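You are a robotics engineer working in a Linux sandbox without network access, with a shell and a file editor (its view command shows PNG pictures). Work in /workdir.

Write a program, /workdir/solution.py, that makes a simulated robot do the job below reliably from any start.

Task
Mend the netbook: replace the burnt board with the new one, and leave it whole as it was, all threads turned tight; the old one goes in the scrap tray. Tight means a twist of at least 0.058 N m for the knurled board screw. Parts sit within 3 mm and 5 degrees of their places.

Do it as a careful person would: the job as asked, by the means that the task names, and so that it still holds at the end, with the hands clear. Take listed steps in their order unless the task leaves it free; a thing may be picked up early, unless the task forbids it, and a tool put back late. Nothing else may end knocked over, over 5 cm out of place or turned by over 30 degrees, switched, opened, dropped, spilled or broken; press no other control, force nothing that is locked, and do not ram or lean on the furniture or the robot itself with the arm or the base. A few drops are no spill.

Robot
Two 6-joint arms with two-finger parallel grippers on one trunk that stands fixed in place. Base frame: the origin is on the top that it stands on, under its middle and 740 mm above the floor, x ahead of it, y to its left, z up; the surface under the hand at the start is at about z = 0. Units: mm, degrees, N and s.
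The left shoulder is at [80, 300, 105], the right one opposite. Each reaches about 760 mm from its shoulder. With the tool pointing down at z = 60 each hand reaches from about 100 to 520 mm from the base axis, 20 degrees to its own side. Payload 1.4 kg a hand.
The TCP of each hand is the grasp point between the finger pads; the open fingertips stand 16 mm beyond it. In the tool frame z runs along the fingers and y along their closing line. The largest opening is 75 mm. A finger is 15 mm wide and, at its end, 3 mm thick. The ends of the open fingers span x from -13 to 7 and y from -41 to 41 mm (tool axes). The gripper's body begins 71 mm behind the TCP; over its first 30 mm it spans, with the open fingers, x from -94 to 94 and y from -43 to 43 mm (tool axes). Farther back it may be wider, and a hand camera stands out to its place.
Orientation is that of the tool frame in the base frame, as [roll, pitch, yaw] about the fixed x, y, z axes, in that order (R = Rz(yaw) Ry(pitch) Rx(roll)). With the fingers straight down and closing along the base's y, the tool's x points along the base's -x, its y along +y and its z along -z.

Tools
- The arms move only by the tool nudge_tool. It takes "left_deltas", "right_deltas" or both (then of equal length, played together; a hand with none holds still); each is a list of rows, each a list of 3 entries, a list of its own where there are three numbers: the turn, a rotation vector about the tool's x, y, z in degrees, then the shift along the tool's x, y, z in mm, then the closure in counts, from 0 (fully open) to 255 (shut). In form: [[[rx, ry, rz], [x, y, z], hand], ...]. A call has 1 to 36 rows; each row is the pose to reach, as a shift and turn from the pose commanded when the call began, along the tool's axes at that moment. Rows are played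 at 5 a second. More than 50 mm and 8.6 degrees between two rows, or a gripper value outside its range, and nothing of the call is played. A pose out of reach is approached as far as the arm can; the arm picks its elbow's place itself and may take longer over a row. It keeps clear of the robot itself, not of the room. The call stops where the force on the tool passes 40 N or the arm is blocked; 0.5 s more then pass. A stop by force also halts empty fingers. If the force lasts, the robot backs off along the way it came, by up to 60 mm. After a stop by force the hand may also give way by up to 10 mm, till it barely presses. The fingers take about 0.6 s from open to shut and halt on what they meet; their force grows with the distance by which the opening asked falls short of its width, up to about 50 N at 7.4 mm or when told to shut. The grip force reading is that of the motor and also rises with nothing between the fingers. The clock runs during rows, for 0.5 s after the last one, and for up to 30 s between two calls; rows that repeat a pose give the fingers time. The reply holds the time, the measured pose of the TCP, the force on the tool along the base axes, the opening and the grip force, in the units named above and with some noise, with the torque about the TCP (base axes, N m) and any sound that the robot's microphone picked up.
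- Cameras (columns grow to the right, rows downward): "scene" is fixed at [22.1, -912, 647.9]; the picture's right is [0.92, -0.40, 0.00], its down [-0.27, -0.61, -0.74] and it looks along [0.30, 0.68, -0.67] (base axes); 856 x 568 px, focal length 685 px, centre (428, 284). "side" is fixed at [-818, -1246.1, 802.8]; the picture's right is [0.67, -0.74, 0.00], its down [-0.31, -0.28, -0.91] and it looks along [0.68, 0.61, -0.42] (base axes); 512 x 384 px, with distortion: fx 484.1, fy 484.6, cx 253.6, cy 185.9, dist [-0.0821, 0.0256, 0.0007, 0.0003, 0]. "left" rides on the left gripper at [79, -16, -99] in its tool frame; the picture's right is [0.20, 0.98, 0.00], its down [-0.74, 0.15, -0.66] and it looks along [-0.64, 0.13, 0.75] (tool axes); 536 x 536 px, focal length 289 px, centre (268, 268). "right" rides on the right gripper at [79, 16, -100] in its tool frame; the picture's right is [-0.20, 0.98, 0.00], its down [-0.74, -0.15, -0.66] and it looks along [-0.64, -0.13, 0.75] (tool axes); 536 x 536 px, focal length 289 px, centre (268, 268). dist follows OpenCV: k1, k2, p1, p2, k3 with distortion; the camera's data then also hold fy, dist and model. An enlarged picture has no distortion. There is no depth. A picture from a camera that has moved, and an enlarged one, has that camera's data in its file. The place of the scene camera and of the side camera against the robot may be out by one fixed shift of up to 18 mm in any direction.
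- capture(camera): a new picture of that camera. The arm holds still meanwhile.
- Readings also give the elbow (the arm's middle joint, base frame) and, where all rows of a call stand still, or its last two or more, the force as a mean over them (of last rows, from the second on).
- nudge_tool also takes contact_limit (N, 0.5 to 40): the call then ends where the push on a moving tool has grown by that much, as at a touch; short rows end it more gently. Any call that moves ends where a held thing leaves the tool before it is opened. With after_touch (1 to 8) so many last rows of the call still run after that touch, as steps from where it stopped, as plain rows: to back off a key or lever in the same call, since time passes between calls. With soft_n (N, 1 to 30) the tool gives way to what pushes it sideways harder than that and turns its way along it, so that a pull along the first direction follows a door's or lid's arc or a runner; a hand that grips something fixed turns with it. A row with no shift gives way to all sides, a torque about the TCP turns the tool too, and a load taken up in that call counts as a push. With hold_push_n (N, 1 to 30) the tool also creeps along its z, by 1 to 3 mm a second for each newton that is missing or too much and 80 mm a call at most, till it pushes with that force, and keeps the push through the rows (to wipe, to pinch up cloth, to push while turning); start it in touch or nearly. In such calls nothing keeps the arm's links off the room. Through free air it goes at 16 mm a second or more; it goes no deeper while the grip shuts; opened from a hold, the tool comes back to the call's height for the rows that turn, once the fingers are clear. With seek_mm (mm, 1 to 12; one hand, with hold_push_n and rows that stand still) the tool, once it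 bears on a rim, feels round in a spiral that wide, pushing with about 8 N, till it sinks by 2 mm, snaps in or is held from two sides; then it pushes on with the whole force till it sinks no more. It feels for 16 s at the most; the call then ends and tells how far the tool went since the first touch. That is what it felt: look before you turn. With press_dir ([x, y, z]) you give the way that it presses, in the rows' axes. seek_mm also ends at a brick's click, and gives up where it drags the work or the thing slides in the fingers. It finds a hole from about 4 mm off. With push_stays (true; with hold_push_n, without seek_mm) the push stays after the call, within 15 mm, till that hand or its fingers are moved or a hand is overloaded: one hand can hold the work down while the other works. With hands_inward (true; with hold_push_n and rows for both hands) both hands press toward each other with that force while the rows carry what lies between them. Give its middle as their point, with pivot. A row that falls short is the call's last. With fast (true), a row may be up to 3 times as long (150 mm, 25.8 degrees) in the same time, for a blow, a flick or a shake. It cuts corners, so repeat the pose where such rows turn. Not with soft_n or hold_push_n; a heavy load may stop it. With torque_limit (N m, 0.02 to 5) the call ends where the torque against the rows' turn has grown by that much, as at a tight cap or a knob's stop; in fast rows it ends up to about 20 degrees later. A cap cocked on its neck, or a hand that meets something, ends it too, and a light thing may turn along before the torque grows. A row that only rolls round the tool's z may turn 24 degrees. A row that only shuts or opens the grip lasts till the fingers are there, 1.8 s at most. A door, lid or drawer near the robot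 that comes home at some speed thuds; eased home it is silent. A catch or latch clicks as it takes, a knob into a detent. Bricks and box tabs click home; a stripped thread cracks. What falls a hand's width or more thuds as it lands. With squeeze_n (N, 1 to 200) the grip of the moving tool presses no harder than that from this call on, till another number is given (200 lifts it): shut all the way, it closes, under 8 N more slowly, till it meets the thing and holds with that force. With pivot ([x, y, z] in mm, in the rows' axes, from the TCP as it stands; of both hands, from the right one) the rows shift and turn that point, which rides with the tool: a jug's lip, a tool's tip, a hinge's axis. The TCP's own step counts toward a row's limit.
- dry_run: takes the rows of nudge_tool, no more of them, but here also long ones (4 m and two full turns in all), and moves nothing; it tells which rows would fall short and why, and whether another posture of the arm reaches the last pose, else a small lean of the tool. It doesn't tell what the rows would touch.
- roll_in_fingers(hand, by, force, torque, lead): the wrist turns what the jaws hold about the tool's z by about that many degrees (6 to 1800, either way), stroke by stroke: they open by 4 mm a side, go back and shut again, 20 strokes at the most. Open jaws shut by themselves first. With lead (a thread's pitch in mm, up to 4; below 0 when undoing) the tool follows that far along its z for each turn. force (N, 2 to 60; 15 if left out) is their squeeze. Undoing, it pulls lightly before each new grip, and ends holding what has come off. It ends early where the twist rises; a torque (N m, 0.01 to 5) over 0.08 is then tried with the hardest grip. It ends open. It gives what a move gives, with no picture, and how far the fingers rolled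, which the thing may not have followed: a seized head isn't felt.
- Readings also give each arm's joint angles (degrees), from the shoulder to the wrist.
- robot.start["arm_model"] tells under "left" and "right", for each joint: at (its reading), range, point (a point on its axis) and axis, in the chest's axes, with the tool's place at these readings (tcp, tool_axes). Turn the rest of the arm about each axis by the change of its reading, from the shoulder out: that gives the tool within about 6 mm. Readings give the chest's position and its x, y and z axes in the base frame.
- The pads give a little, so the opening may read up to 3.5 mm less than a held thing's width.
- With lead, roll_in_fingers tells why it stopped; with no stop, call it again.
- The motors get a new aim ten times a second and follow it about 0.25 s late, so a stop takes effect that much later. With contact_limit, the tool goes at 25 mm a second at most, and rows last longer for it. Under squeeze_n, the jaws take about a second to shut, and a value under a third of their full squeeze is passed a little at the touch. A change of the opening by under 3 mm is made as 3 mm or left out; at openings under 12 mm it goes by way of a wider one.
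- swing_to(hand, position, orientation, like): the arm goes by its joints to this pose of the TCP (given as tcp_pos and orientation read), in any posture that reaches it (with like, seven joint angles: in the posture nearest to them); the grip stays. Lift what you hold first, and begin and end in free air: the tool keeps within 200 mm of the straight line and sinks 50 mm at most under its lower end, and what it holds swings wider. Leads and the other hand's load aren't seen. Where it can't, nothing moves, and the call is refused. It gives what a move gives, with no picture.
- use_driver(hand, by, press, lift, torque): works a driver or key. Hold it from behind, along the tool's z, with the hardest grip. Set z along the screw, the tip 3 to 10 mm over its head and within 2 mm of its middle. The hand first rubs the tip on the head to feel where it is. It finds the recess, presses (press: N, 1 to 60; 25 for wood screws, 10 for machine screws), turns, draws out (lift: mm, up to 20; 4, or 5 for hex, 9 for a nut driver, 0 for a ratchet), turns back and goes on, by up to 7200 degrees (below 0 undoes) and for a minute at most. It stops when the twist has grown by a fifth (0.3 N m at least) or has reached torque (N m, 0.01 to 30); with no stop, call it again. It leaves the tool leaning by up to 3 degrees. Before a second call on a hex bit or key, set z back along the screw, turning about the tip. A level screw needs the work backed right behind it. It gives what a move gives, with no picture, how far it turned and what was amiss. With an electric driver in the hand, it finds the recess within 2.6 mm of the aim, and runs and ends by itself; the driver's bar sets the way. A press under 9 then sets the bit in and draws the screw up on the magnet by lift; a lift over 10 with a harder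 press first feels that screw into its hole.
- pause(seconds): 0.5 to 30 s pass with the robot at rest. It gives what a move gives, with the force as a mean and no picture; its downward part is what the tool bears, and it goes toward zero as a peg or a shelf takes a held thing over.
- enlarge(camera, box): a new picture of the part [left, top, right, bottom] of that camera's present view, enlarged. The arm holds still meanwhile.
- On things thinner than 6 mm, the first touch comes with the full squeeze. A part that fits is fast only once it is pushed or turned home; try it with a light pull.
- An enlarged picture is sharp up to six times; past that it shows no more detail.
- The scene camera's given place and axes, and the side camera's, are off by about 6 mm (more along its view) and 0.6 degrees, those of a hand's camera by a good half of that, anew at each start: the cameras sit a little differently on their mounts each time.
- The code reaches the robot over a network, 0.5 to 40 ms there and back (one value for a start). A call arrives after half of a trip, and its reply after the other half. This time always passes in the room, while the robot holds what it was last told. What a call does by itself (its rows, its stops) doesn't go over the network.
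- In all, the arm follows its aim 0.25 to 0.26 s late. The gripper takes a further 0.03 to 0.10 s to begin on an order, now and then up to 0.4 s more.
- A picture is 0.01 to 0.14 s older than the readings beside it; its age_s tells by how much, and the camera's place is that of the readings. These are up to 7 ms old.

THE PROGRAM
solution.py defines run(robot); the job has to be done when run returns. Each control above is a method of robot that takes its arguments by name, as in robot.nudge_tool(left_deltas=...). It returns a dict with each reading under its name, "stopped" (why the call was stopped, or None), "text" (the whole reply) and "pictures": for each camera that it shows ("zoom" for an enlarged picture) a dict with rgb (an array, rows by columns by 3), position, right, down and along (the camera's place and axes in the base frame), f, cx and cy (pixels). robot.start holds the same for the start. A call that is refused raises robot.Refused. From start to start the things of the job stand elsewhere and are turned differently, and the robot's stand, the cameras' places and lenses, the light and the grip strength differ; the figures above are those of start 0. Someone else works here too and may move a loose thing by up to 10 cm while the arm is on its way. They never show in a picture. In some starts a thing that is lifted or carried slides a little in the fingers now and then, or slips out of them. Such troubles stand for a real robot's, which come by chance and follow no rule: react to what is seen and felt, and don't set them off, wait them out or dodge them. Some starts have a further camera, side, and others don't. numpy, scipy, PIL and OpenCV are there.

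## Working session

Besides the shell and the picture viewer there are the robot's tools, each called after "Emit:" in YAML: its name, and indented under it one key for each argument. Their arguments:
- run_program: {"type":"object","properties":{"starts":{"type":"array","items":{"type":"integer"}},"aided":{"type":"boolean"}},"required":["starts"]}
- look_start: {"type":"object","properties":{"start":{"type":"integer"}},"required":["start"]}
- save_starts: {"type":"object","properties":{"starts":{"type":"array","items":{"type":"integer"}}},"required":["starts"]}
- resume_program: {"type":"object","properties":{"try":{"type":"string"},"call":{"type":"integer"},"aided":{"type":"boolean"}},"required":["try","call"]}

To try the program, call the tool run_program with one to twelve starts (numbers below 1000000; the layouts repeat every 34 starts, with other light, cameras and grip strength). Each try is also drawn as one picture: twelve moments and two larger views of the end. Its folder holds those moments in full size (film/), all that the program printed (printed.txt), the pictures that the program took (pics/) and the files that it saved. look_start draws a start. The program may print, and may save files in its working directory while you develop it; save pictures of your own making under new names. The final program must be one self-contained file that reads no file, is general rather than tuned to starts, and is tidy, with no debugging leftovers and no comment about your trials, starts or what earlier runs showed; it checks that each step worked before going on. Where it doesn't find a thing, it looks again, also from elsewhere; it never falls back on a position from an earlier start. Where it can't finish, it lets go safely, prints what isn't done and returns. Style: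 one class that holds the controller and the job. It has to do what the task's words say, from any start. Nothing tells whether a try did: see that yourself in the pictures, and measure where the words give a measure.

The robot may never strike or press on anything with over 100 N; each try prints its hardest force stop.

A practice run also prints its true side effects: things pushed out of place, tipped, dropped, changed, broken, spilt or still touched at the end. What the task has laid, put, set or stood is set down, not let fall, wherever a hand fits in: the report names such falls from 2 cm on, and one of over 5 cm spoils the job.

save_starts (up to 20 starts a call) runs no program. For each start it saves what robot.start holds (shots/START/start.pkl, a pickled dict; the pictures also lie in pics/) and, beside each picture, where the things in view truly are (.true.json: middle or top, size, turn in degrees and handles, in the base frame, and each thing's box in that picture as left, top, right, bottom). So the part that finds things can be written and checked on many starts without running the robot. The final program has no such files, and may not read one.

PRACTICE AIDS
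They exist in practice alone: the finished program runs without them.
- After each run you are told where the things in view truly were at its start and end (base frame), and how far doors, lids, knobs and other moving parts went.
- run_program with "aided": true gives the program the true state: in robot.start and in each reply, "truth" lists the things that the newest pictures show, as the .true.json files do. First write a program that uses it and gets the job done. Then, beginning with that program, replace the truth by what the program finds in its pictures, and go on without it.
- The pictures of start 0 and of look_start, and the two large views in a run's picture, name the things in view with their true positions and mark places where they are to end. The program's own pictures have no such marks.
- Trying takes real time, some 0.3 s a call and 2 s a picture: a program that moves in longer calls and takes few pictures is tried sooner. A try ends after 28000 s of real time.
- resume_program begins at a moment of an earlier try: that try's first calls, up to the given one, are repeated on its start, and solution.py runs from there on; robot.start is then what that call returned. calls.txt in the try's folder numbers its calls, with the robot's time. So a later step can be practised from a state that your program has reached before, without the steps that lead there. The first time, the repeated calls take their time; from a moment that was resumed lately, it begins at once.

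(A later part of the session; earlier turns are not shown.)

View /workdir/view/m1.jpg

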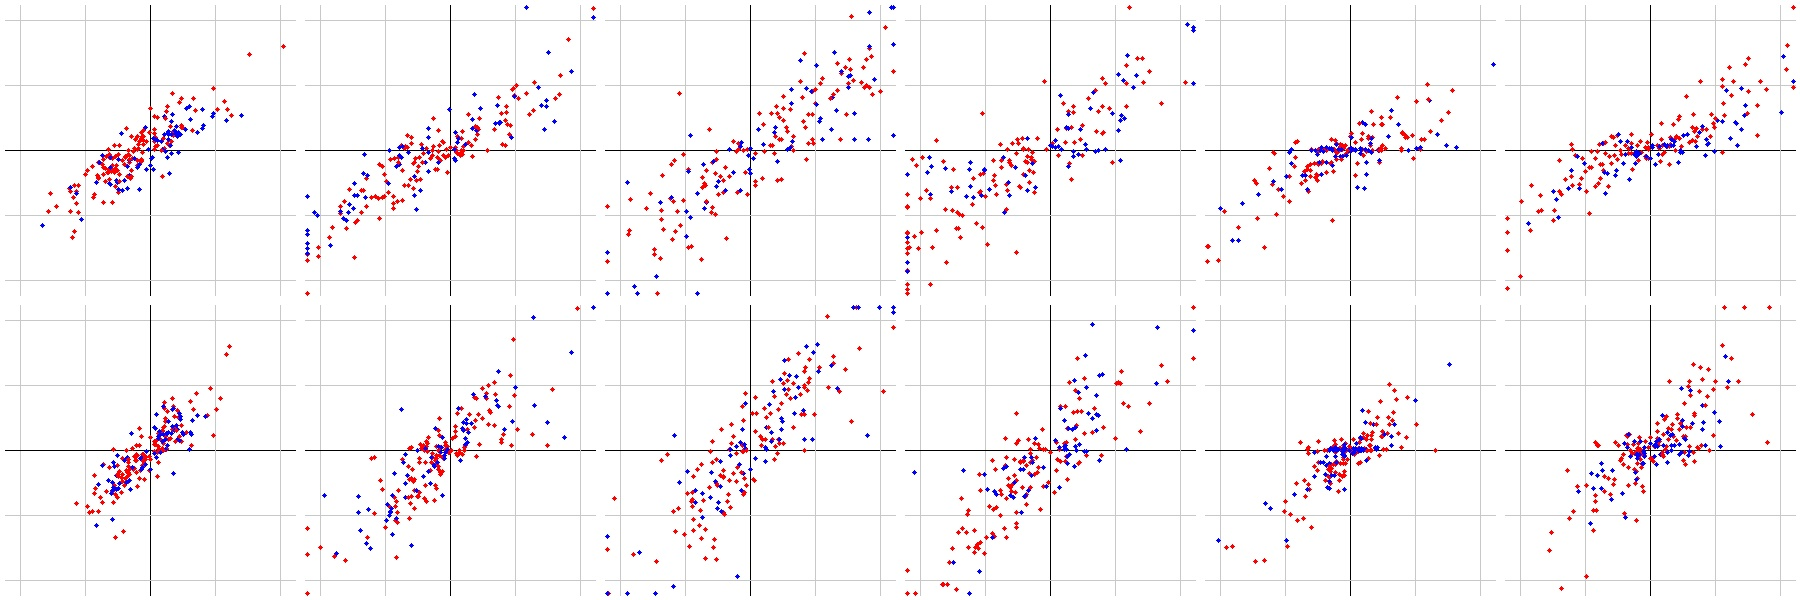

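```bash
cd /workdir; ls; ls dev; wc -l src/*; cat src/a_geometry.py src/b_models.py
```

```text
__pycache__
dev
pics
runs
shots
solution.py
src
start0
view
arm1.py
arm2.py
ba.py
ba1.pkl
ba2.pkl
ba2.py
build.sh
calls.py
common.py
ed.py
fing.pkl
fing.py
fing2.py
harness.py
lag.py
lib0.py
m2.py
m3.py
mont.py
o1.py
ortho.py
r1.pkl
r1.py
reach.py
refine.py
showmap.py
src_old
stiff.py
summ.py
t1.py
t2.py
t3.py
t4.py
t5.py
t6.py
t7.py
t8.py
tools.py
tr.sh
x.py
x1.py
x2.py
x3.py
x4.py
x5.py
x6.py
   76 src/a_geometry.py
  130 src/b_models.py
  173 src/c_vision.py
  229 src/d_control.py
  158 src/e_looking.py
  165 src/f_handling.py
  164 src/g_screws.py
   96 src/h_job.py
 1191 total
"""Replace the burnt main board of a netbook, using the right arm and its hand camera.

All poses are 4 x 4 matrices in the bench frame: its origin lies on the table under the middle of
the clamped netbook, x points at the hinges and z up. Lengths are in mm, angles in degrees.
Things are found by fitting their measured outlines to the edges in the hand camera's pictures.
The same pictures show where the hand truly is, which corrects the arm's readings.
"""
from types import SimpleNamespace

import cv2
import numpy as np
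from scipy.optimize import least_squares
from scipy.spatial.transform import Rotation

inv = np.linalg.inv
norm = np.linalg.norm


# ---------------------------------------------------------------------------------- geometry

def rigid(shift=(0, 0, 0), turn=(0, 0, 0)):
    """The pose with this position and this rotation vector."""
    pose = np.eye(4)
    pose[:3, :3] = cv2.Rodrigues(np.radians(np.asarray(turn, float)))[0]
    pose[:3, 3] = shift
    return pose


def flat(x=0, y=0, z=0, yaw=0):
    return rigid((x, y, z), (0, 0, yaw))


def downward(x, y, z, yaw):
    """A tool pose with the fingers down; at yaw 0 the camera looks along +x."""
    return flat(x, y, z, yaw) @ np.diag([-1.0, 1, -1, 1])


def raised(pose, height):
    return flat(z=height) @ pose


def apply(pose, points):
    return np.asarray(points, float) @ pose[:3, :3].T + pose[:3, 3]


def gap(a, b):
    """The shift and the rotation vector that lead from pose b to pose a, in the outer axes."""
    turn = Rotation.from_matrix(a[:3, :3] @ b[:3, :3].T).as_rotvec(degrees=True)
    return np.r_[a[:3, 3] - b[:3, 3], turn]


def moved(pose, step):
    """The pose after a step such as gap() gives."""
    result = rigid(turn=step[3:]) @ pose
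    result[:3, 3] = pose[:3, 3] + step[:3]
    return result


def wrap(angle):
    return (angle + 180) % 360 - 180


def yaw_of(pose):
    return np.degrees(np.arctan2(-pose[0, 1], pose[1, 1]))


def tilt_of(pose):
    return np.degrees(np.arccos(min(1.0, abs(pose[2, 2]))))


def corners(x, y, dx, dy, low, high):
    """The eight corners of an upright block with this middle, size and range of heights."""
    return np.array([(x + i * dx / 2, y + j * dy / 2, z)
                     for i in (-1, 1) for j in (-1, 1) for z in (low, high)])


# ---------------------------------------------------------------------------------- outlines
# An outline has one row for each edge point: place (3), tangent (3), the mix of red, green and
# blue that is higher inside than outside (3), and from which side the edge can be seen (1).

LIGHT, DARK = (0.33, 0.34, 0.33), (-0.33, -0.34, -0.33)
GREEN, ORANGE, RED = (-0.6, 1, -0.4), (1, -0.5, -0.5), (0.7, -0.7, 0)
PALE, BLACK, LACQUER = (1, 0, 0), (0, -1, 0), (-0.9, 0.7, -0.4)
ANY, FAR, NEAR = 0, 1, -1


def edge_rows(points, tangents, colour, side):
    count = len(points)
    return np.c_[points, np.broadcast_to(tangents, (count, 3)), np.tile((*colour, side), (count, 1))]


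def line(colour, start, end, side=ANY, trim=0.0, spacing=1.5):
    start, end = np.array(start, float), np.array(end, float)
    length = norm(end - start)
    count = max(2, int((length - 2 * trim) / spacing))
    along = trim + (np.arange(count) + 0.5) * (length - 2 * trim) / count
    tangent = (end - start) / length
    return edge_rows(start + along[:, None] * tangent, tangent, colour, side)


def rectangle(colour, x, y, dx, dy, z, side=ANY, trim=0.3, spacing=1.5, omit=()):
    """A level rectangle; omit names sides to leave out, such as '+x'."""
    ring = [(x + i * dx / 2, y + j * dy / 2, z) for i, j in ((1, -1), (1, 1), (-1, 1), (-1, -1), (1, -1))]
    return np.vstack([line(colour, a, b, side, trim, spacing)
                      for a, b, name in zip(ring, ring[1:], ('+x', '+y', '-x', '-y')) if name not in omit])


def circle(colour, x, y, radius, z, side=ANY, spacing=1.5):
    angles = np.linspace(0, 2 * np.pi, max(12, int(2 * np.pi * radius / spacing)), endpoint=False)
    cos, sin = np.cos(angles), np.sin(angles)
    return edge_rows(np.c_[x + radius * cos, y + radius * sin, z + 0 * cos], np.c_[-sin, cos, 0 * cos],
                     colour, side)


def block(colour, x, y, dx, dy, low, high, **options):
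    """The silhouette of an upright block: the far edges of its top, the near ones of its foot."""
    return np.vstack([rectangle(colour, x, y, dx, dy, high, FAR, **options),
                      rectangle(colour, x, y, dx, dy, low, NEAR, **options)])


def path(colour, points, **options):
    return np.vstack([line(colour, a, b, **options) for a, b in zip(points, points[1:])])


def placed(pose, outline):
    return np.c_[apply(pose, outline[:, :3]), outline[:, 3:6] @ pose[:3, :3].T, outline[:, 6:]]


# The silhouette of a finger in the tool frame, with y counted outward from its pad.
FINGER = np.array([(7.1, 19.77, -43.02), (6.76, 7.63, -13.39), (6.54, 2.92, 13.61), (7.27, 1.65, 13.3),
                   (6.16, -0.04, 13.71), (-4.27, 0, 13.87), (-16.72, 0.03, 0.2), (-42.3, 1.81, -27.64)])
FINGER_ROOT = np.array([(-70, 4, -60), (7, 4, -75), (7, 32, -75), (7, 28, -58)])


def finger(points, sign, opening):
    return points * (1, sign, 1) + (0, sign * opening / 2, 0)


def fingers_outline(opening):
    return np.vstack([path(DARK, finger(FINGER, sign, opening)[::sign]) for sign in (-1, 1)])


def pinch(x, y, z, yaw, lean=0):
    """The tool's pose with its fingertips at this point; a lean lowers the camera's side."""
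    return (downward(x, y, z + 4 * abs(np.sin(np.radians(lean))), yaw) @ rigid(turn=(0, -lean, 0))
            @ rigid((-0.7, 0, -14.6)))


# ------------------------------------------------------------------------------------ things
# A thing has its origin in the middle of its underside, a screw in the middle of its head's top.
# face: the height of most of its outline. solids: blocks that enclose it. seat: its pose in the
# netbook. grips: places and yaws of the fingertips, and the width there. push: the force that seats it.

SCREW_HOLES = [(-30, 52, 1.6), (37, 52, 1.6), (-30, -52, 1.6)]
RACK_HOLES = [(0, y, 12) for y in (-30, 0, 30)]
HEAD, SHANK, PITCH, TURNS, TIGHT = 11.7, 6.0, 0.5, 6.0, 0.058

BOARD = dict(
    seat=flat(35, 48, 15), face=1.6, push=6,
    grips=[(8, 3, 3.6, -90, 12), (8, 3, 3.6, 90, 12), (8, 14, 3.6, 0, 40), (8, 14, 3.6, 180, 40)],
    outline=np.vstack(
        [rectangle(LACQUER, 0, 0, 96, 126, 1.6, trim=4, spacing=2.5),
         block(BLACK, 8, 14, 12, 40, 1.6, 12.3, trim=1), rectangle(PALE, 8, 14, 4.1, 34.1, 12.65, spacing=3),
         block(PALE, 42, -18, 12, 16, 1.6, 7.4, omit=['+x'])]
        + [block(PALE, 41, y, 14, 14, 1.6, 7.9, omit=['+x']) for y in (6, 26)]
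        + [rectangle(PALE, -24.5, y, 6.9, 6.6, 4.4) for y in (11.9, 20.9, 29.9)]
        + [rectangle(ORANGE, x, y, 11.2, 11.2, 1.7) for x, y, _ in SCREW_HOLES]),
    solids=[corners(0, 0, 96, 126, 0, 1.6), corners(8, 14, 12, 40, 0, 12.6), corners(41, 4, 14, 60, 0, 8)])
COOLER = dict(
    seat=flat(45, -62, 12), face=14, push=26, grips=[(1, 0, 3.5, 0, 52), (1, 0, 3.5, 180, 52)],
    outline=np.vstack(
        [rectangle(LIGHT, 0, 0, 52.2, 52.2, 14, trim=9), circle(DARK, 0, 0, 17.25, 14),
         circle(LIGHT, 0, 0, 7.85, 13), rectangle(ORANGE, 0, 78, 28.1, 28.1, 8.65),
         rectangle(LIGHT, 0, 78, 34, 10, 9.7)]
        + [rectangle(LIGHT, x, -33.3, 11.2, 10.4, 7.05, trim=2.5, omit=['+y']) for x in (-20, 20)]),
    solids=[corners(5, 0, 64, 52, 0, 15), corners(0, -33, 52, 11, 6, 7), corners(0, 78, 34, 28, 6, 13),
            corners(16, 45, 38, 40, 9, 16)])
BATTERY = dict(
    seat=flat(-55, 10, 10), face=16.3, push=26, grips=[(0, -1, 8, -90, 48), (0, -9, 8, 90, 48)],
    outline=np.vstack(
        [rectangle(LIGHT, -10.77, -14.05, 10.2, 73, 16.4), rectangle(LIGHT, 45.8, 18, 5.6, 18.1, 14.7, spacing=1),
         block(DARK, 0, 0, 48, 160, 0, 15.6, trim=2, spacing=5)]),
    solids=[corners(0, 0, 48, 160, 0, 16.4), corners(36, 18, 26, 20, 5, 15)])
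SCREW = dict(
    face=0, solids=[corners(0, 0, 10, 10, -HEAD, 0)],
    outline=np.vstack([placed(flat(yaw=yaw), path(DARK, [(0.5, -0.5, 0), (2.5, -0.5, 0), (2.5, 0.5, 0), (0.5, 0.5, 0)],
                                                  trim=0.15, spacing=0.25)) for yaw in (0, 90, 180, 270)]))
RACK = dict(
    face=10, solids=[corners(0, 0, 32, 90, 0, 12)],
    outline=np.vstack([block(ORANGE, 0, 0, 32.2, 90.2, 0, 12, trim=4)]
                      + [circle(DARK, x, y, 1.95, z) for x, y, z in RACK_HOLES]))
TRAY = dict(
    face=16, solids=[corners(0, 0, 141, 167, 0, 26)],
    outline=np.vstack([rectangle(RED, 0, 0, 140.5, 166.8, 24.6, FAR, trim=12, spacing=3),
                       rectangle(RED, 0, 0, 135, 160, 1, NEAR, trim=12, spacing=3)]))
CASE = np.vstack(
    [rectangle(GREEN, -8, -80, 21.9, 79.8, 11.7), rectangle(LIGHT, -7.95, -83.9, 18.1, 50.1, 12.2),
     rectangle(LIGHT, 0, 0, 177.9, 255.9, 10.47, FAR, trim=3, spacing=4)]
    + [circle(LIGHT, -71.9, y, 8, 15.3) for y in (-109.9, 109.9)]
    + [rectangle(ORANGE, x, y, 19.8, 21.9, 18.7, FAR, trim=1.5) for x in (-54.9, 54.9) for y in (-136.7, 136.7)])
NETBOOK = np.vstack([CASE] + [placed(part['seat'], part['outline']) for part in (BOARD, COOLER, BATTERY)])


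def thing(name, model, seated=False):
    return SimpleNamespace(name=name, seated=seated, pose=model['seat'] if seated else None, **model)
```

```bash
cd /workdir; cat src/c_vision.py src/d_control.py
```

```text
# ------------------------------------------------------------------------------------ vision

def make_view(picture, camera):
    """A picture with its gradients, its camera's pose and a mask of what is hidden in it."""
    image = cv2.GaussianBlur(np.asarray(picture['rgb'], np.float32), (0, 0), 0.7)
    return SimpleNamespace(
        image=image, camera=camera, f=picture['f'], centre=np.array([picture['cx'], picture['cy']]) - 0.5,
        du=cv2.Scharr(image, -1, 1, 0) / 32, dv=cv2.Scharr(image, -1, 0, 1) / 32,
        hidden=np.zeros(image.shape[:2], np.uint8))


def project(view, points):
    """The pixels and the depths of points."""
    local = apply(inv(view.camera), points)
    depth = np.maximum(local[..., 2], 1.0)
    return view.centre + view.f * local[..., :2] / depth[..., None], depth


def sample(image, pixels, outside=0):
    grid = np.clip(pixels, -9999, 9999).astype(np.float32).reshape(len(pixels), -1, 2)
    values = cv2.remap(image, grid, None, cv2.INTER_LINEAR, borderValue=(outside,) * 4)
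    return values.reshape(pixels.shape[:-1] + image.shape[2:])


def hide(view, points, margin=1.0):
    """Mask the hull of these points, and a margin in mm round it."""
    pixels, depth = project(view, points)
    hull = cv2.convexHull(np.clip(pixels, -9999, 9999).round().astype(np.int32))
    cv2.fillConvexPoly(view.hidden, hull, 255)
    cv2.polylines(view.hidden, [hull], True, 255, max(1, int(2 * margin * view.f / max(depth.max(), 50))))


def behind(view, things):
    """A copy of the view in which these things hide what lies behind them."""
    copy = SimpleNamespace(**vars(view))
    copy.hidden = view.hidden.copy()
    for item in things:
        for solid in item.solids:
            hide(copy, apply(item.pose, solid))
    return copy


def in_sight(view, outline, pose):
    """The rows of an outline that can be seen, with their pixels, outward normals and pixels per mm."""
    points, tangents = apply(pose, outline[:, :3]), outline[:, 3:6] @ pose[:3, :3].T
    pixels, depth = project(view, points)
    along = project(view, points + 0.1 * tangents)[0] - pixels
    normals = along[:, ::-1] * (-1, 1) / (norm(along, axis=1, keepdims=True) + 1e-9)
    away = np.sum(np.cross(tangents, pose[:3, 2]) * (points - view.camera[:3, 3]), axis=1)
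    seen = (depth > 20) & (away * outline[:, 9] >= 0) & (sample(view.hidden, pixels, 255) == 0)
    return outline[seen], pixels[seen], normals[seen], view.f / depth[seen]


def edge_offsets(view, colours, pixels, normals, reach):
    """How many pixels along each normal the best fitting edge lies, and whether there is one."""
    steps = np.arange(-np.ceil(reach.max()) - 1, np.ceil(reach.max()) + 1.1, 0.5)
    probes = pixels[:, None] + steps[:, None] * normals[:, None]
    du, dv = (np.einsum('nsc,nc->ns', sample(g, probes), colours) for g in (view.du, view.dv))
    across = -(du * normals[:, :1] + dv * normals[:, 1:])
    askew = np.abs(du * normals[:, 1:] - dv * normals[:, :1])
    faint = 1.2 + 0.015 * sample(view.image, probes).mean(axis=2)
    peak = ((across >= np.roll(across, 1, 1)) & (across >= np.roll(across, -1, 1)) & (across > faint)
            & (askew < 0.6 * across) & (np.abs(steps) <= reach[:, None]) & (sample(view.hidden, probes, 255) == 0))
    merit = np.where(peak, np.sqrt(np.abs(across)) * (1 - 0.5 * (steps / reach[:, None]) ** 2), 0)
    rows, best = np.arange(len(pixels)), np.clip(merit.argmax(axis=1), 2, len(steps) - 3)
    before, at, after = (across[rows, best + k] for k in (-2, 0, 2))
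    fraction = np.clip(0.5 * (before - after) / np.minimum(before - 2 * at + after, -1e-6), -0.7, 0.7)
    return steps[best] + fraction, peak.any(axis=1)


def fit(view, outline, guess, slack=(2, 1), reach=3.0, pivot=None, detail=0.8):
    """Fit an outline to the picture, starting from a guess of its pose.

    slack is how far the guess may be off (mm and degrees, or all six) about the pivot, reach how
    far an edge is sought at first, and detail how far at last. The result has the pose, the count
    of points that lie on an edge, and their share of those in sight.
    """
    pivot = guess[:3, 3] if pivot is None else pivot
    prior = np.diag(np.repeat(np.asarray(slack, float), 6 // len(slack)) ** -2)
    result = SimpleNamespace(pose=guess, count=0, share=0.0)
    step = np.zeros(6)
    for span in [*np.geomspace(reach, detail, 2 + int(2.5 * np.log(reach / detail))), detail]:
        rows, pixels, normals, scale = in_sight(view, outline, result.pose)
        if len(rows) < 8:
            result.count, result.share = 0, 0.0
            break
        offsets, found = edge_offsets(view, rows[:, 6:9], pixels, normals, np.maximum(span * scale, 1.5))
        edges = pixels + offsets[:, None] * normals
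        fuzz = np.maximum(detail / 3.2, 0.5 / scale)
        for _ in range(3):
            points = apply(result.pose, rows[:, :3])
            pixels = project(view, points)[0]
            miss = np.sum((edges - pixels) * normals, axis=1) / scale
            pull = np.c_[normals, -np.sum(normals * (pixels - view.centre), axis=1) / view.f] @ view.camera[:3, :3].T
            slope = np.c_[pull, np.radians(np.cross(points - pivot - step[:3], pull))]
            spread = np.maximum(fuzz, span / 3)
            weight = found / (spread * (1 + (miss / spread) ** 2)) ** 2
            information = prior + slope.T @ (slope * weight[:, None])
            step += np.linalg.solve(information, slope.T @ (weight * miss) - prior @ step)
            result.pose = rigid(pivot + step[:3], step[3:]) @ rigid(-pivot) @ guess
        result.count = int(np.sum(found & (np.abs(miss) < 1.6 * fuzz)))
        result.share = result.count / len(rows)
    return result


def top_view(view, height, middle, radius, cell):
    """The picture as seen from above at this height (rows: x, columns: y), and where it is valid."""
    axis = np.arange(-radius, radius + cell / 2, cell)
    grid = np.stack(np.broadcast_arrays(middle[0] + axis[:, None], middle[1] + axis, height), axis=-1)
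    pixels, depth = project(view, grid)
    return sample(view.image, pixels), (depth > 20) & (sample(view.hidden, pixels, 255) == 0)


def candidates(view, outline, z, face, middle, radius, yaws, count=3, cell=2.0):
    """The level poses at height z whose outline best matches the picture, seen from above."""
    pad = int(norm(outline[:, :2], axis=1).max() / cell) + 2
    size = 2 * int(radius / cell) + 1
    image, valid = top_view(view, z + face, middle, (size // 2 + pad) * cell, cell)
    valid = cv2.erode(valid.astype(np.uint8), np.ones((5, 5), np.uint8))
    image = cv2.GaussianBlur(image, (0, 0), 0.7)
    outline = outline[::max(1, len(outline) // 160)]
    colours, colour_of = np.unique(outline[:, 6:9], axis=0, return_inverse=True)
    maps = []
    for colour in colours:
        channel = image @ colour.astype(np.float32)
        dx, dy = cv2.Scharr(channel, -1, 0, 1) / 32, cv2.Scharr(channel, -1, 1, 0) / 32
        strength = np.hypot(dx, dy)
        strength = valid * np.clip(strength / (2 + 0.04 * image.mean(axis=2)) - 0.3, 0, 1)
        heading = np.arctan2(-dx, dy)
        for k in range(16):
            match = strength * np.maximum(np.cos(heading - k * np.pi / 8), 0) ** 6
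            match = cv2.GaussianBlur(cv2.dilate(match.astype(np.float32), np.ones((3, 3))), (0, 0), 0.8)
            maps.append(match - 0.7 * cv2.blur(match, (15, 15)))
    peaks = []
    for yaw in yaws:
        turned = placed(flat(yaw=yaw), outline)
        starts = np.round(turned[:, :2] / cell).astype(int) + pad
        headings = np.round(np.arctan2(turned[:, 4], turned[:, 3]) * 8 / np.pi).astype(int) % 16
        score = np.zeros((size, size), np.float32)
        for (i, j), k in zip(starts, 16 * colour_of.ravel() + headings):
            score += maps[k][i:i + size, j:j + size]
        for _ in range(2):
            i, j = np.unravel_index(score.argmax(), score.shape)
            peaks.append((score[i, j], middle[0] + (i - size // 2) * cell, middle[1] + (j - size // 2) * cell, yaw))
            score[max(0, i - 6):i + 7, max(0, j - 6):j + 7] = 0
    poses = []
    for _, x, y, yaw in sorted(peaks, reverse=True):
        if len(poses) < count and all(norm(gap(flat(x, y, z, yaw), other)) > 13 for other in poses):
            poses.append(flat(x, y, z, yaw))
    return poses


def tint(colours):
    """Green against red and against blue, which a shadow hardly changes."""
    levels = np.log(colours + 8)
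    return levels[..., 1:2] - levels[..., ::2]


def tint_at(view, points):
    """The typical tint at these points; not a number where they are out of sight."""
    pixels = project(view, points)[0]
    pixels = pixels[sample(view.hidden, pixels, 255) == 0]
    return np.median(tint(sample(view.image, pixels)), axis=0) if len(pixels) > 15 else np.full(2, np.nan)


def find_cross(view, guess, radius):
    """The pose of a screw's head near this one, from the cross in its top, or None."""
    local = SimpleNamespace(**{**vars(view), 'camera': inv(guess) @ view.camera})
    fits = [fit(local, SCREW['outline'], pose, (0.4, 0.4, 0.4, 0.01, 0.01, 10), 0.45, detail=0.25)
            for pose in candidates(local, SCREW['outline'], 0, 0, (0, 0), radius, range(-45, 45, 6), 2, 0.18)]
    best = max(fits, key=lambda found: found.count)
    return guess @ best.pose if best.count > 0.6 * len(SCREW['outline']) else None

# ----------------------------------------------------------------------------- robot and job

MOVING_JOINTS = [0, 1, 3, 4, 5, 6]
WIDEST = 75.0
CRUISE = 64.0
STROKE = 225.0
MAP_RADIUS, MAP_CELL = 480, 4
SEARCH = [(0, 0), (0, 0), (0, 0), (0.9, 0), (-0.9, 0), (0, 0.9), (0, -0.9), (1.8, 0), (-1.8, 0)]


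class NetbookRepair:
    """The controller of the right arm, and the job."""

    def __init__(self, robot):
        self.robot = robot
        start = robot.start
        model = start['arm_model']['right']
        chest = rigid(start['chest position'])
        chest[:3, :3] = Rotation.from_matrix(np.transpose(start['chest axes'])).as_matrix()
        axes = np.array(model['axis'])[MOVING_JOINTS] @ chest[:3, :3].T
        self.axes = axes / norm(axes, axis=1, keepdims=True)
        self.anchors = apply(chest, model['point'])[MOVING_JOINTS]
        self.ranges = np.array(model['range'])[MOVING_JOINTS]
        self.home_joints = np.array(model['at'])[MOVING_JOINTS]
        self.home = chest @ self.frame(model['tcp'], model['tool_axes'])
        self.take(start)
        self.command = self.read
        self.opening = WIDEST
        picture = start['pictures']['right']
        self.lens = {key: picture[key] for key in ('f', 'cx', 'cy')}
        self.mount = inv(self.read) @ self.frame(picture['position'],
                                                 [picture[key] for key in ('right', 'down', 'along')])
        self.base = np.eye(4)
        self.offsets = np.zeros(6)
        self.play = np.zeros(6)
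        self.sag = np.zeros(6)
        self.samples = []
        self.sounds = ''
        self.table_tint = None
        self.map_middle = None
        self.bare = np.zeros((2 * MAP_RADIUS // MAP_CELL + 1,) * 2, bool)
        self.battery, self.cooler = thing('battery', BATTERY, True), thing('cooler', COOLER, True)
        self.burnt, self.new = thing('burnt board', BOARD, True), thing('new board', BOARD)
        self.parts = [self.battery, self.cooler, self.burnt, self.new]
        self.rack, self.tray = thing('screw rack', RACK), thing('scrap tray', TRAY)
        self.screws = [thing('screw %d' % number, SCREW) for number in (1, 2, 3)]
        self.load, self.grip, self.held_width = None, None, 0

    # ------------------------------------------------------------------------ kinematics

    @staticmethod
    def frame(position, axes):
        return rigid(position, Rotation.from_matrix(np.transpose(axes)).as_rotvec(degrees=True))

    def chain(self, joints):
        """The tool's pose in the base frame at these joint angles, and its change per degree of each."""
        pose, axes, anchors = np.eye(4), [], []
        for axis, anchor, angle in zip(self.axes, self.anchors, joints - self.home_joints):
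            axes.append(pose[:3, :3] @ axis)
            anchors.append(apply(pose, anchor))
            pose = pose @ rigid(anchor, axis * angle) @ rigid(-anchor)
        pose = pose @ self.home
        return pose, np.c_[np.radians(np.cross(axes, pose[:3, 3] - anchors)), axes].T

    def solve(self, pose, seed=None):
        """The joint angles for a tool pose in the base frame, or None where the arm is too short."""
        if seed is None:
            x, y, _ = apply(pose @ inv(self.home), self.anchors[5]) - self.anchors[0]
            swing = np.degrees(np.arctan2(y, x))
            seed = (swing, 20, 90, 70, 90, wrap(swing - yaw_of(pose)))
        joints = np.array(seed, float)
        for _ in range(30):
            reached, slope = self.chain(joints)
            miss = gap(pose, reached)
            if norm(miss) < 1e-3:
                return joints
            step = np.linalg.solve(slope.T @ slope + 1e-5 * np.eye(6), slope.T @ miss)
            joints += step / max(1, np.abs(step).max() / 20)
        return None

    def joints_for(self, target, seed=None):
        """The readings of the joints at which the hand truly has this pose, or None."""
        joints = self.solve(inv(self.base) @ target, seed)
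        return None if joints is None else joints - self.offsets - self.play

    def freedom(self, target):
        """How many degrees the joint that is nearest to its end has left at this pose."""
        joints = self.joints_for(target)
        if joints is None:
            return -90.0
        return min(np.min(joints - self.ranges[:, 0]), np.min(self.ranges[:, 1] - joints), joints[2] - 25)

    @property
    def hand(self):
        """The true pose of the tool."""
        return self.base @ self.chain(self.joints + self.offsets + self.play)[0]

    @property
    def shoulder(self):
        return apply(self.base, self.anchors[0])[:2]

    def bearing(self, point):
        x, y = point[:2] - self.shoulder
        return np.degrees(np.arctan2(y, x))

    def learn(self, hand):
        """Take in that the tool truly has this pose: refit the joints' zeros and the robot's place."""
        if all(norm(self.joints - joints) > 6 for joints, _ in self.samples):
            self.samples.append((self.joints, hand))
            trust = np.array([2, 2, 3, 6, 6, 6.0])
            prior = np.c_[np.diag([1, 1, 0.7, 0.3, 0.5, 0.5]), np.zeros((6, 4))]
            for _ in range(3):
                slopes, misses = [prior], [-prior[:, :6] @ self.offsets]
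                for joints, seen in self.samples:
                    pose, slope = self.chain(joints + self.offsets)
                    slopes.append(trust[:, None] * np.c_[slope, np.eye(6, 3), slope[:, 0]])
                    misses.append(trust * gap(inv(self.base) @ seen, pose))
                step = np.linalg.lstsq(np.vstack(slopes), np.concatenate(misses), rcond=None)[0]
                self.offsets = self.offsets + step[:6]
                self.base = (self.base @ rigid(self.anchors[0] + step[6:9], self.axes[0] * step[9])
                             @ rigid(-self.anchors[0]))
        self.settle(hand)

    def settle(self, hand):
        """Put what the arm's model doesn't explain of this true pose down to the play in its gears."""
        joints = self.solve(inv(self.base) @ hand, self.joints)
        if joints is not None:
            self.play = joints - self.joints - self.offsets

    # ---------------------------------------------------------------------------- motion

    def take(self, reply):
        self.reply = reply
        turn = Rotation.from_euler('xyz', reply['right_orientation'], degrees=True).as_rotvec(degrees=True)
        self.read = rigid(reply['right_tcp_pos'], turn)
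        angles = np.array(reply['right_joint angles'])[MOVING_JOINTS]
        joints = self.solve(self.read, angles)
        self.joints = angles if joints is None else joints
        self.width = reply['right_width']
        self.upthrust = reply['right_contact_force'][2]

    def send(self, poses, **limits):
        """Play these poses of the readings' frame as rows; a stop or a lost load is an error."""
        closure = int(round(255 * (1 - self.opening / WIDEST)))
        for first in range(0, len(poses), 36):
            batch = poses[first:first + 36]
            steps = [gap(inv(self.command) @ pose, np.eye(4)).round(3).tolist() for pose in batch]
            self.take(self.robot.nudge_tool(right_deltas=[[s[3:], s[:3], closure] for s in steps], **limits))
            self.sounds += self.reply.get('heard') or ''
            trouble = self.reply['stopped'] or next((key for key in self.reply if 'out of reach' in key), None)
            self.command = self.read if trouble else batch[-1]
            if self.load:
                self.load.pose = self.hand @ self.grip
                if self.width < self.held_width - 3:
                    lost, self.load = self.load, None
                    raise RuntimeError('the %s slipped out of the fingers' % lost.name)
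            if trouble:
                raise RuntimeError(trouble)

    @property
    def lag(self):
        """By how much each joint trails its command."""
        joints = self.solve(self.command, self.joints)
        return self.sag if joints is None else joints - self.joints

    @staticmethod
    def straight(start, end, stride):
        step = gap(end, start)
        count = int(max(norm(step[:3]) / stride, norm(step[3:]) / 7)) + 1
        return [moved(start, step * k / count) for k in range(1, count + 1)]

    def aim_for(self, target, lead=0):
        """The pose to command so that the hand truly gets to the target."""
        joints = self.joints_for(target)
        if joints is None:
            raise RuntimeError('a pose is out of reach')
        return self.chain(np.clip(joints + self.sag + lead, *self.ranges.T))[0]

    def move(self, target, stride=10.0):
        """Go in a straight line, at most a stride in each row."""
        self.send(self.straight(self.command, self.aim_for(target), stride))

    def creep(self, target):
        """Make a small correction, leading each joint by what its friction holds it back."""
        needed = self.solve(self.aim_for(target), self.joints) - self.sag - self.joints
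        drag = self.lag - self.sag
        lead = np.where(drag * needed > 0, drag, -0.5 * drag) * (np.abs(needed) > 0.03)
        self.send(self.straight(self.command, self.aim_for(target, np.clip(lead, -1.5, 1.5)), 12))

    def drawn_in(self, joints):
        """The commanded pose at these joints, pulled back until the hand is clear of the leaflet."""
        pose = self.chain(joints)[0]
        wrist = apply(self.base @ pose @ inv(self.home), self.anchors[5])[:2] - self.shoulder
        excess = max(0, 1 - (75 - self.shoulder[0]) / max(wrist[0], 1))
        return inv(self.base) @ flat(*-excess * wrist) @ self.base @ pose

    def travel(self, target):
        """Go up to a safe height, swing over by the joints, and come down to the target."""
        up = self.aim_for(raised(self.hand, max(0, CRUISE - self.hand[2, 3])))
        self.play = np.zeros(6)
        over = self.aim_for(raised(target, max(0, CRUISE - target[2, 3])))
        first, last = self.solve(up), self.solve(over)
        turn = np.abs(last - first)
        count = int(max(turn[0] / 5, turn[1:5].max() / 6, abs(np.dot(last - first, [1, 0, 0, 0, 0, -1])) / 6.5)) + 1
        swing = [self.drawn_in(joints) if self.samples and turn[0] > 20 else self.chain(joints)[0]
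                 for joints in np.linspace(first, last, count + 1)]
        rows = self.straight(self.command, up, 12)
        for pose, stride in [(pose, 40) for pose in swing] + [(over, 25), (self.aim_for(target), 12)]:
            if norm(gap(pose, rows[-1])) > 0.01:
                rows += self.straight(rows[-1], pose, stride)
        self.send(rows)
        self.sag += 0.15 * (self.lag - self.sag)

    def press(self, push, depth):
        """Go straight down, by depth at the most, until the tool pushes this hard or a catch clicks."""
        floor, idle = self.hand[2, 3] - depth, max(self.upthrust, 0) + 1
        self.sounds = ''
        while self.upthrust < idle + push and self.hand[2, 3] > floor and 'click' not in self.sounds:
            if self.read[2, 3] - self.command[2, 3] > 5 + push:
                break
            self.send([raised(self.command, -1.5)])

    def relax(self):
        self.send(self.straight(self.command, self.chain(self.joints + self.sag)[0], 10))

    def fingers(self, opening, **limits):
        self.opening = opening
        self.send([self.command], **limits)
```

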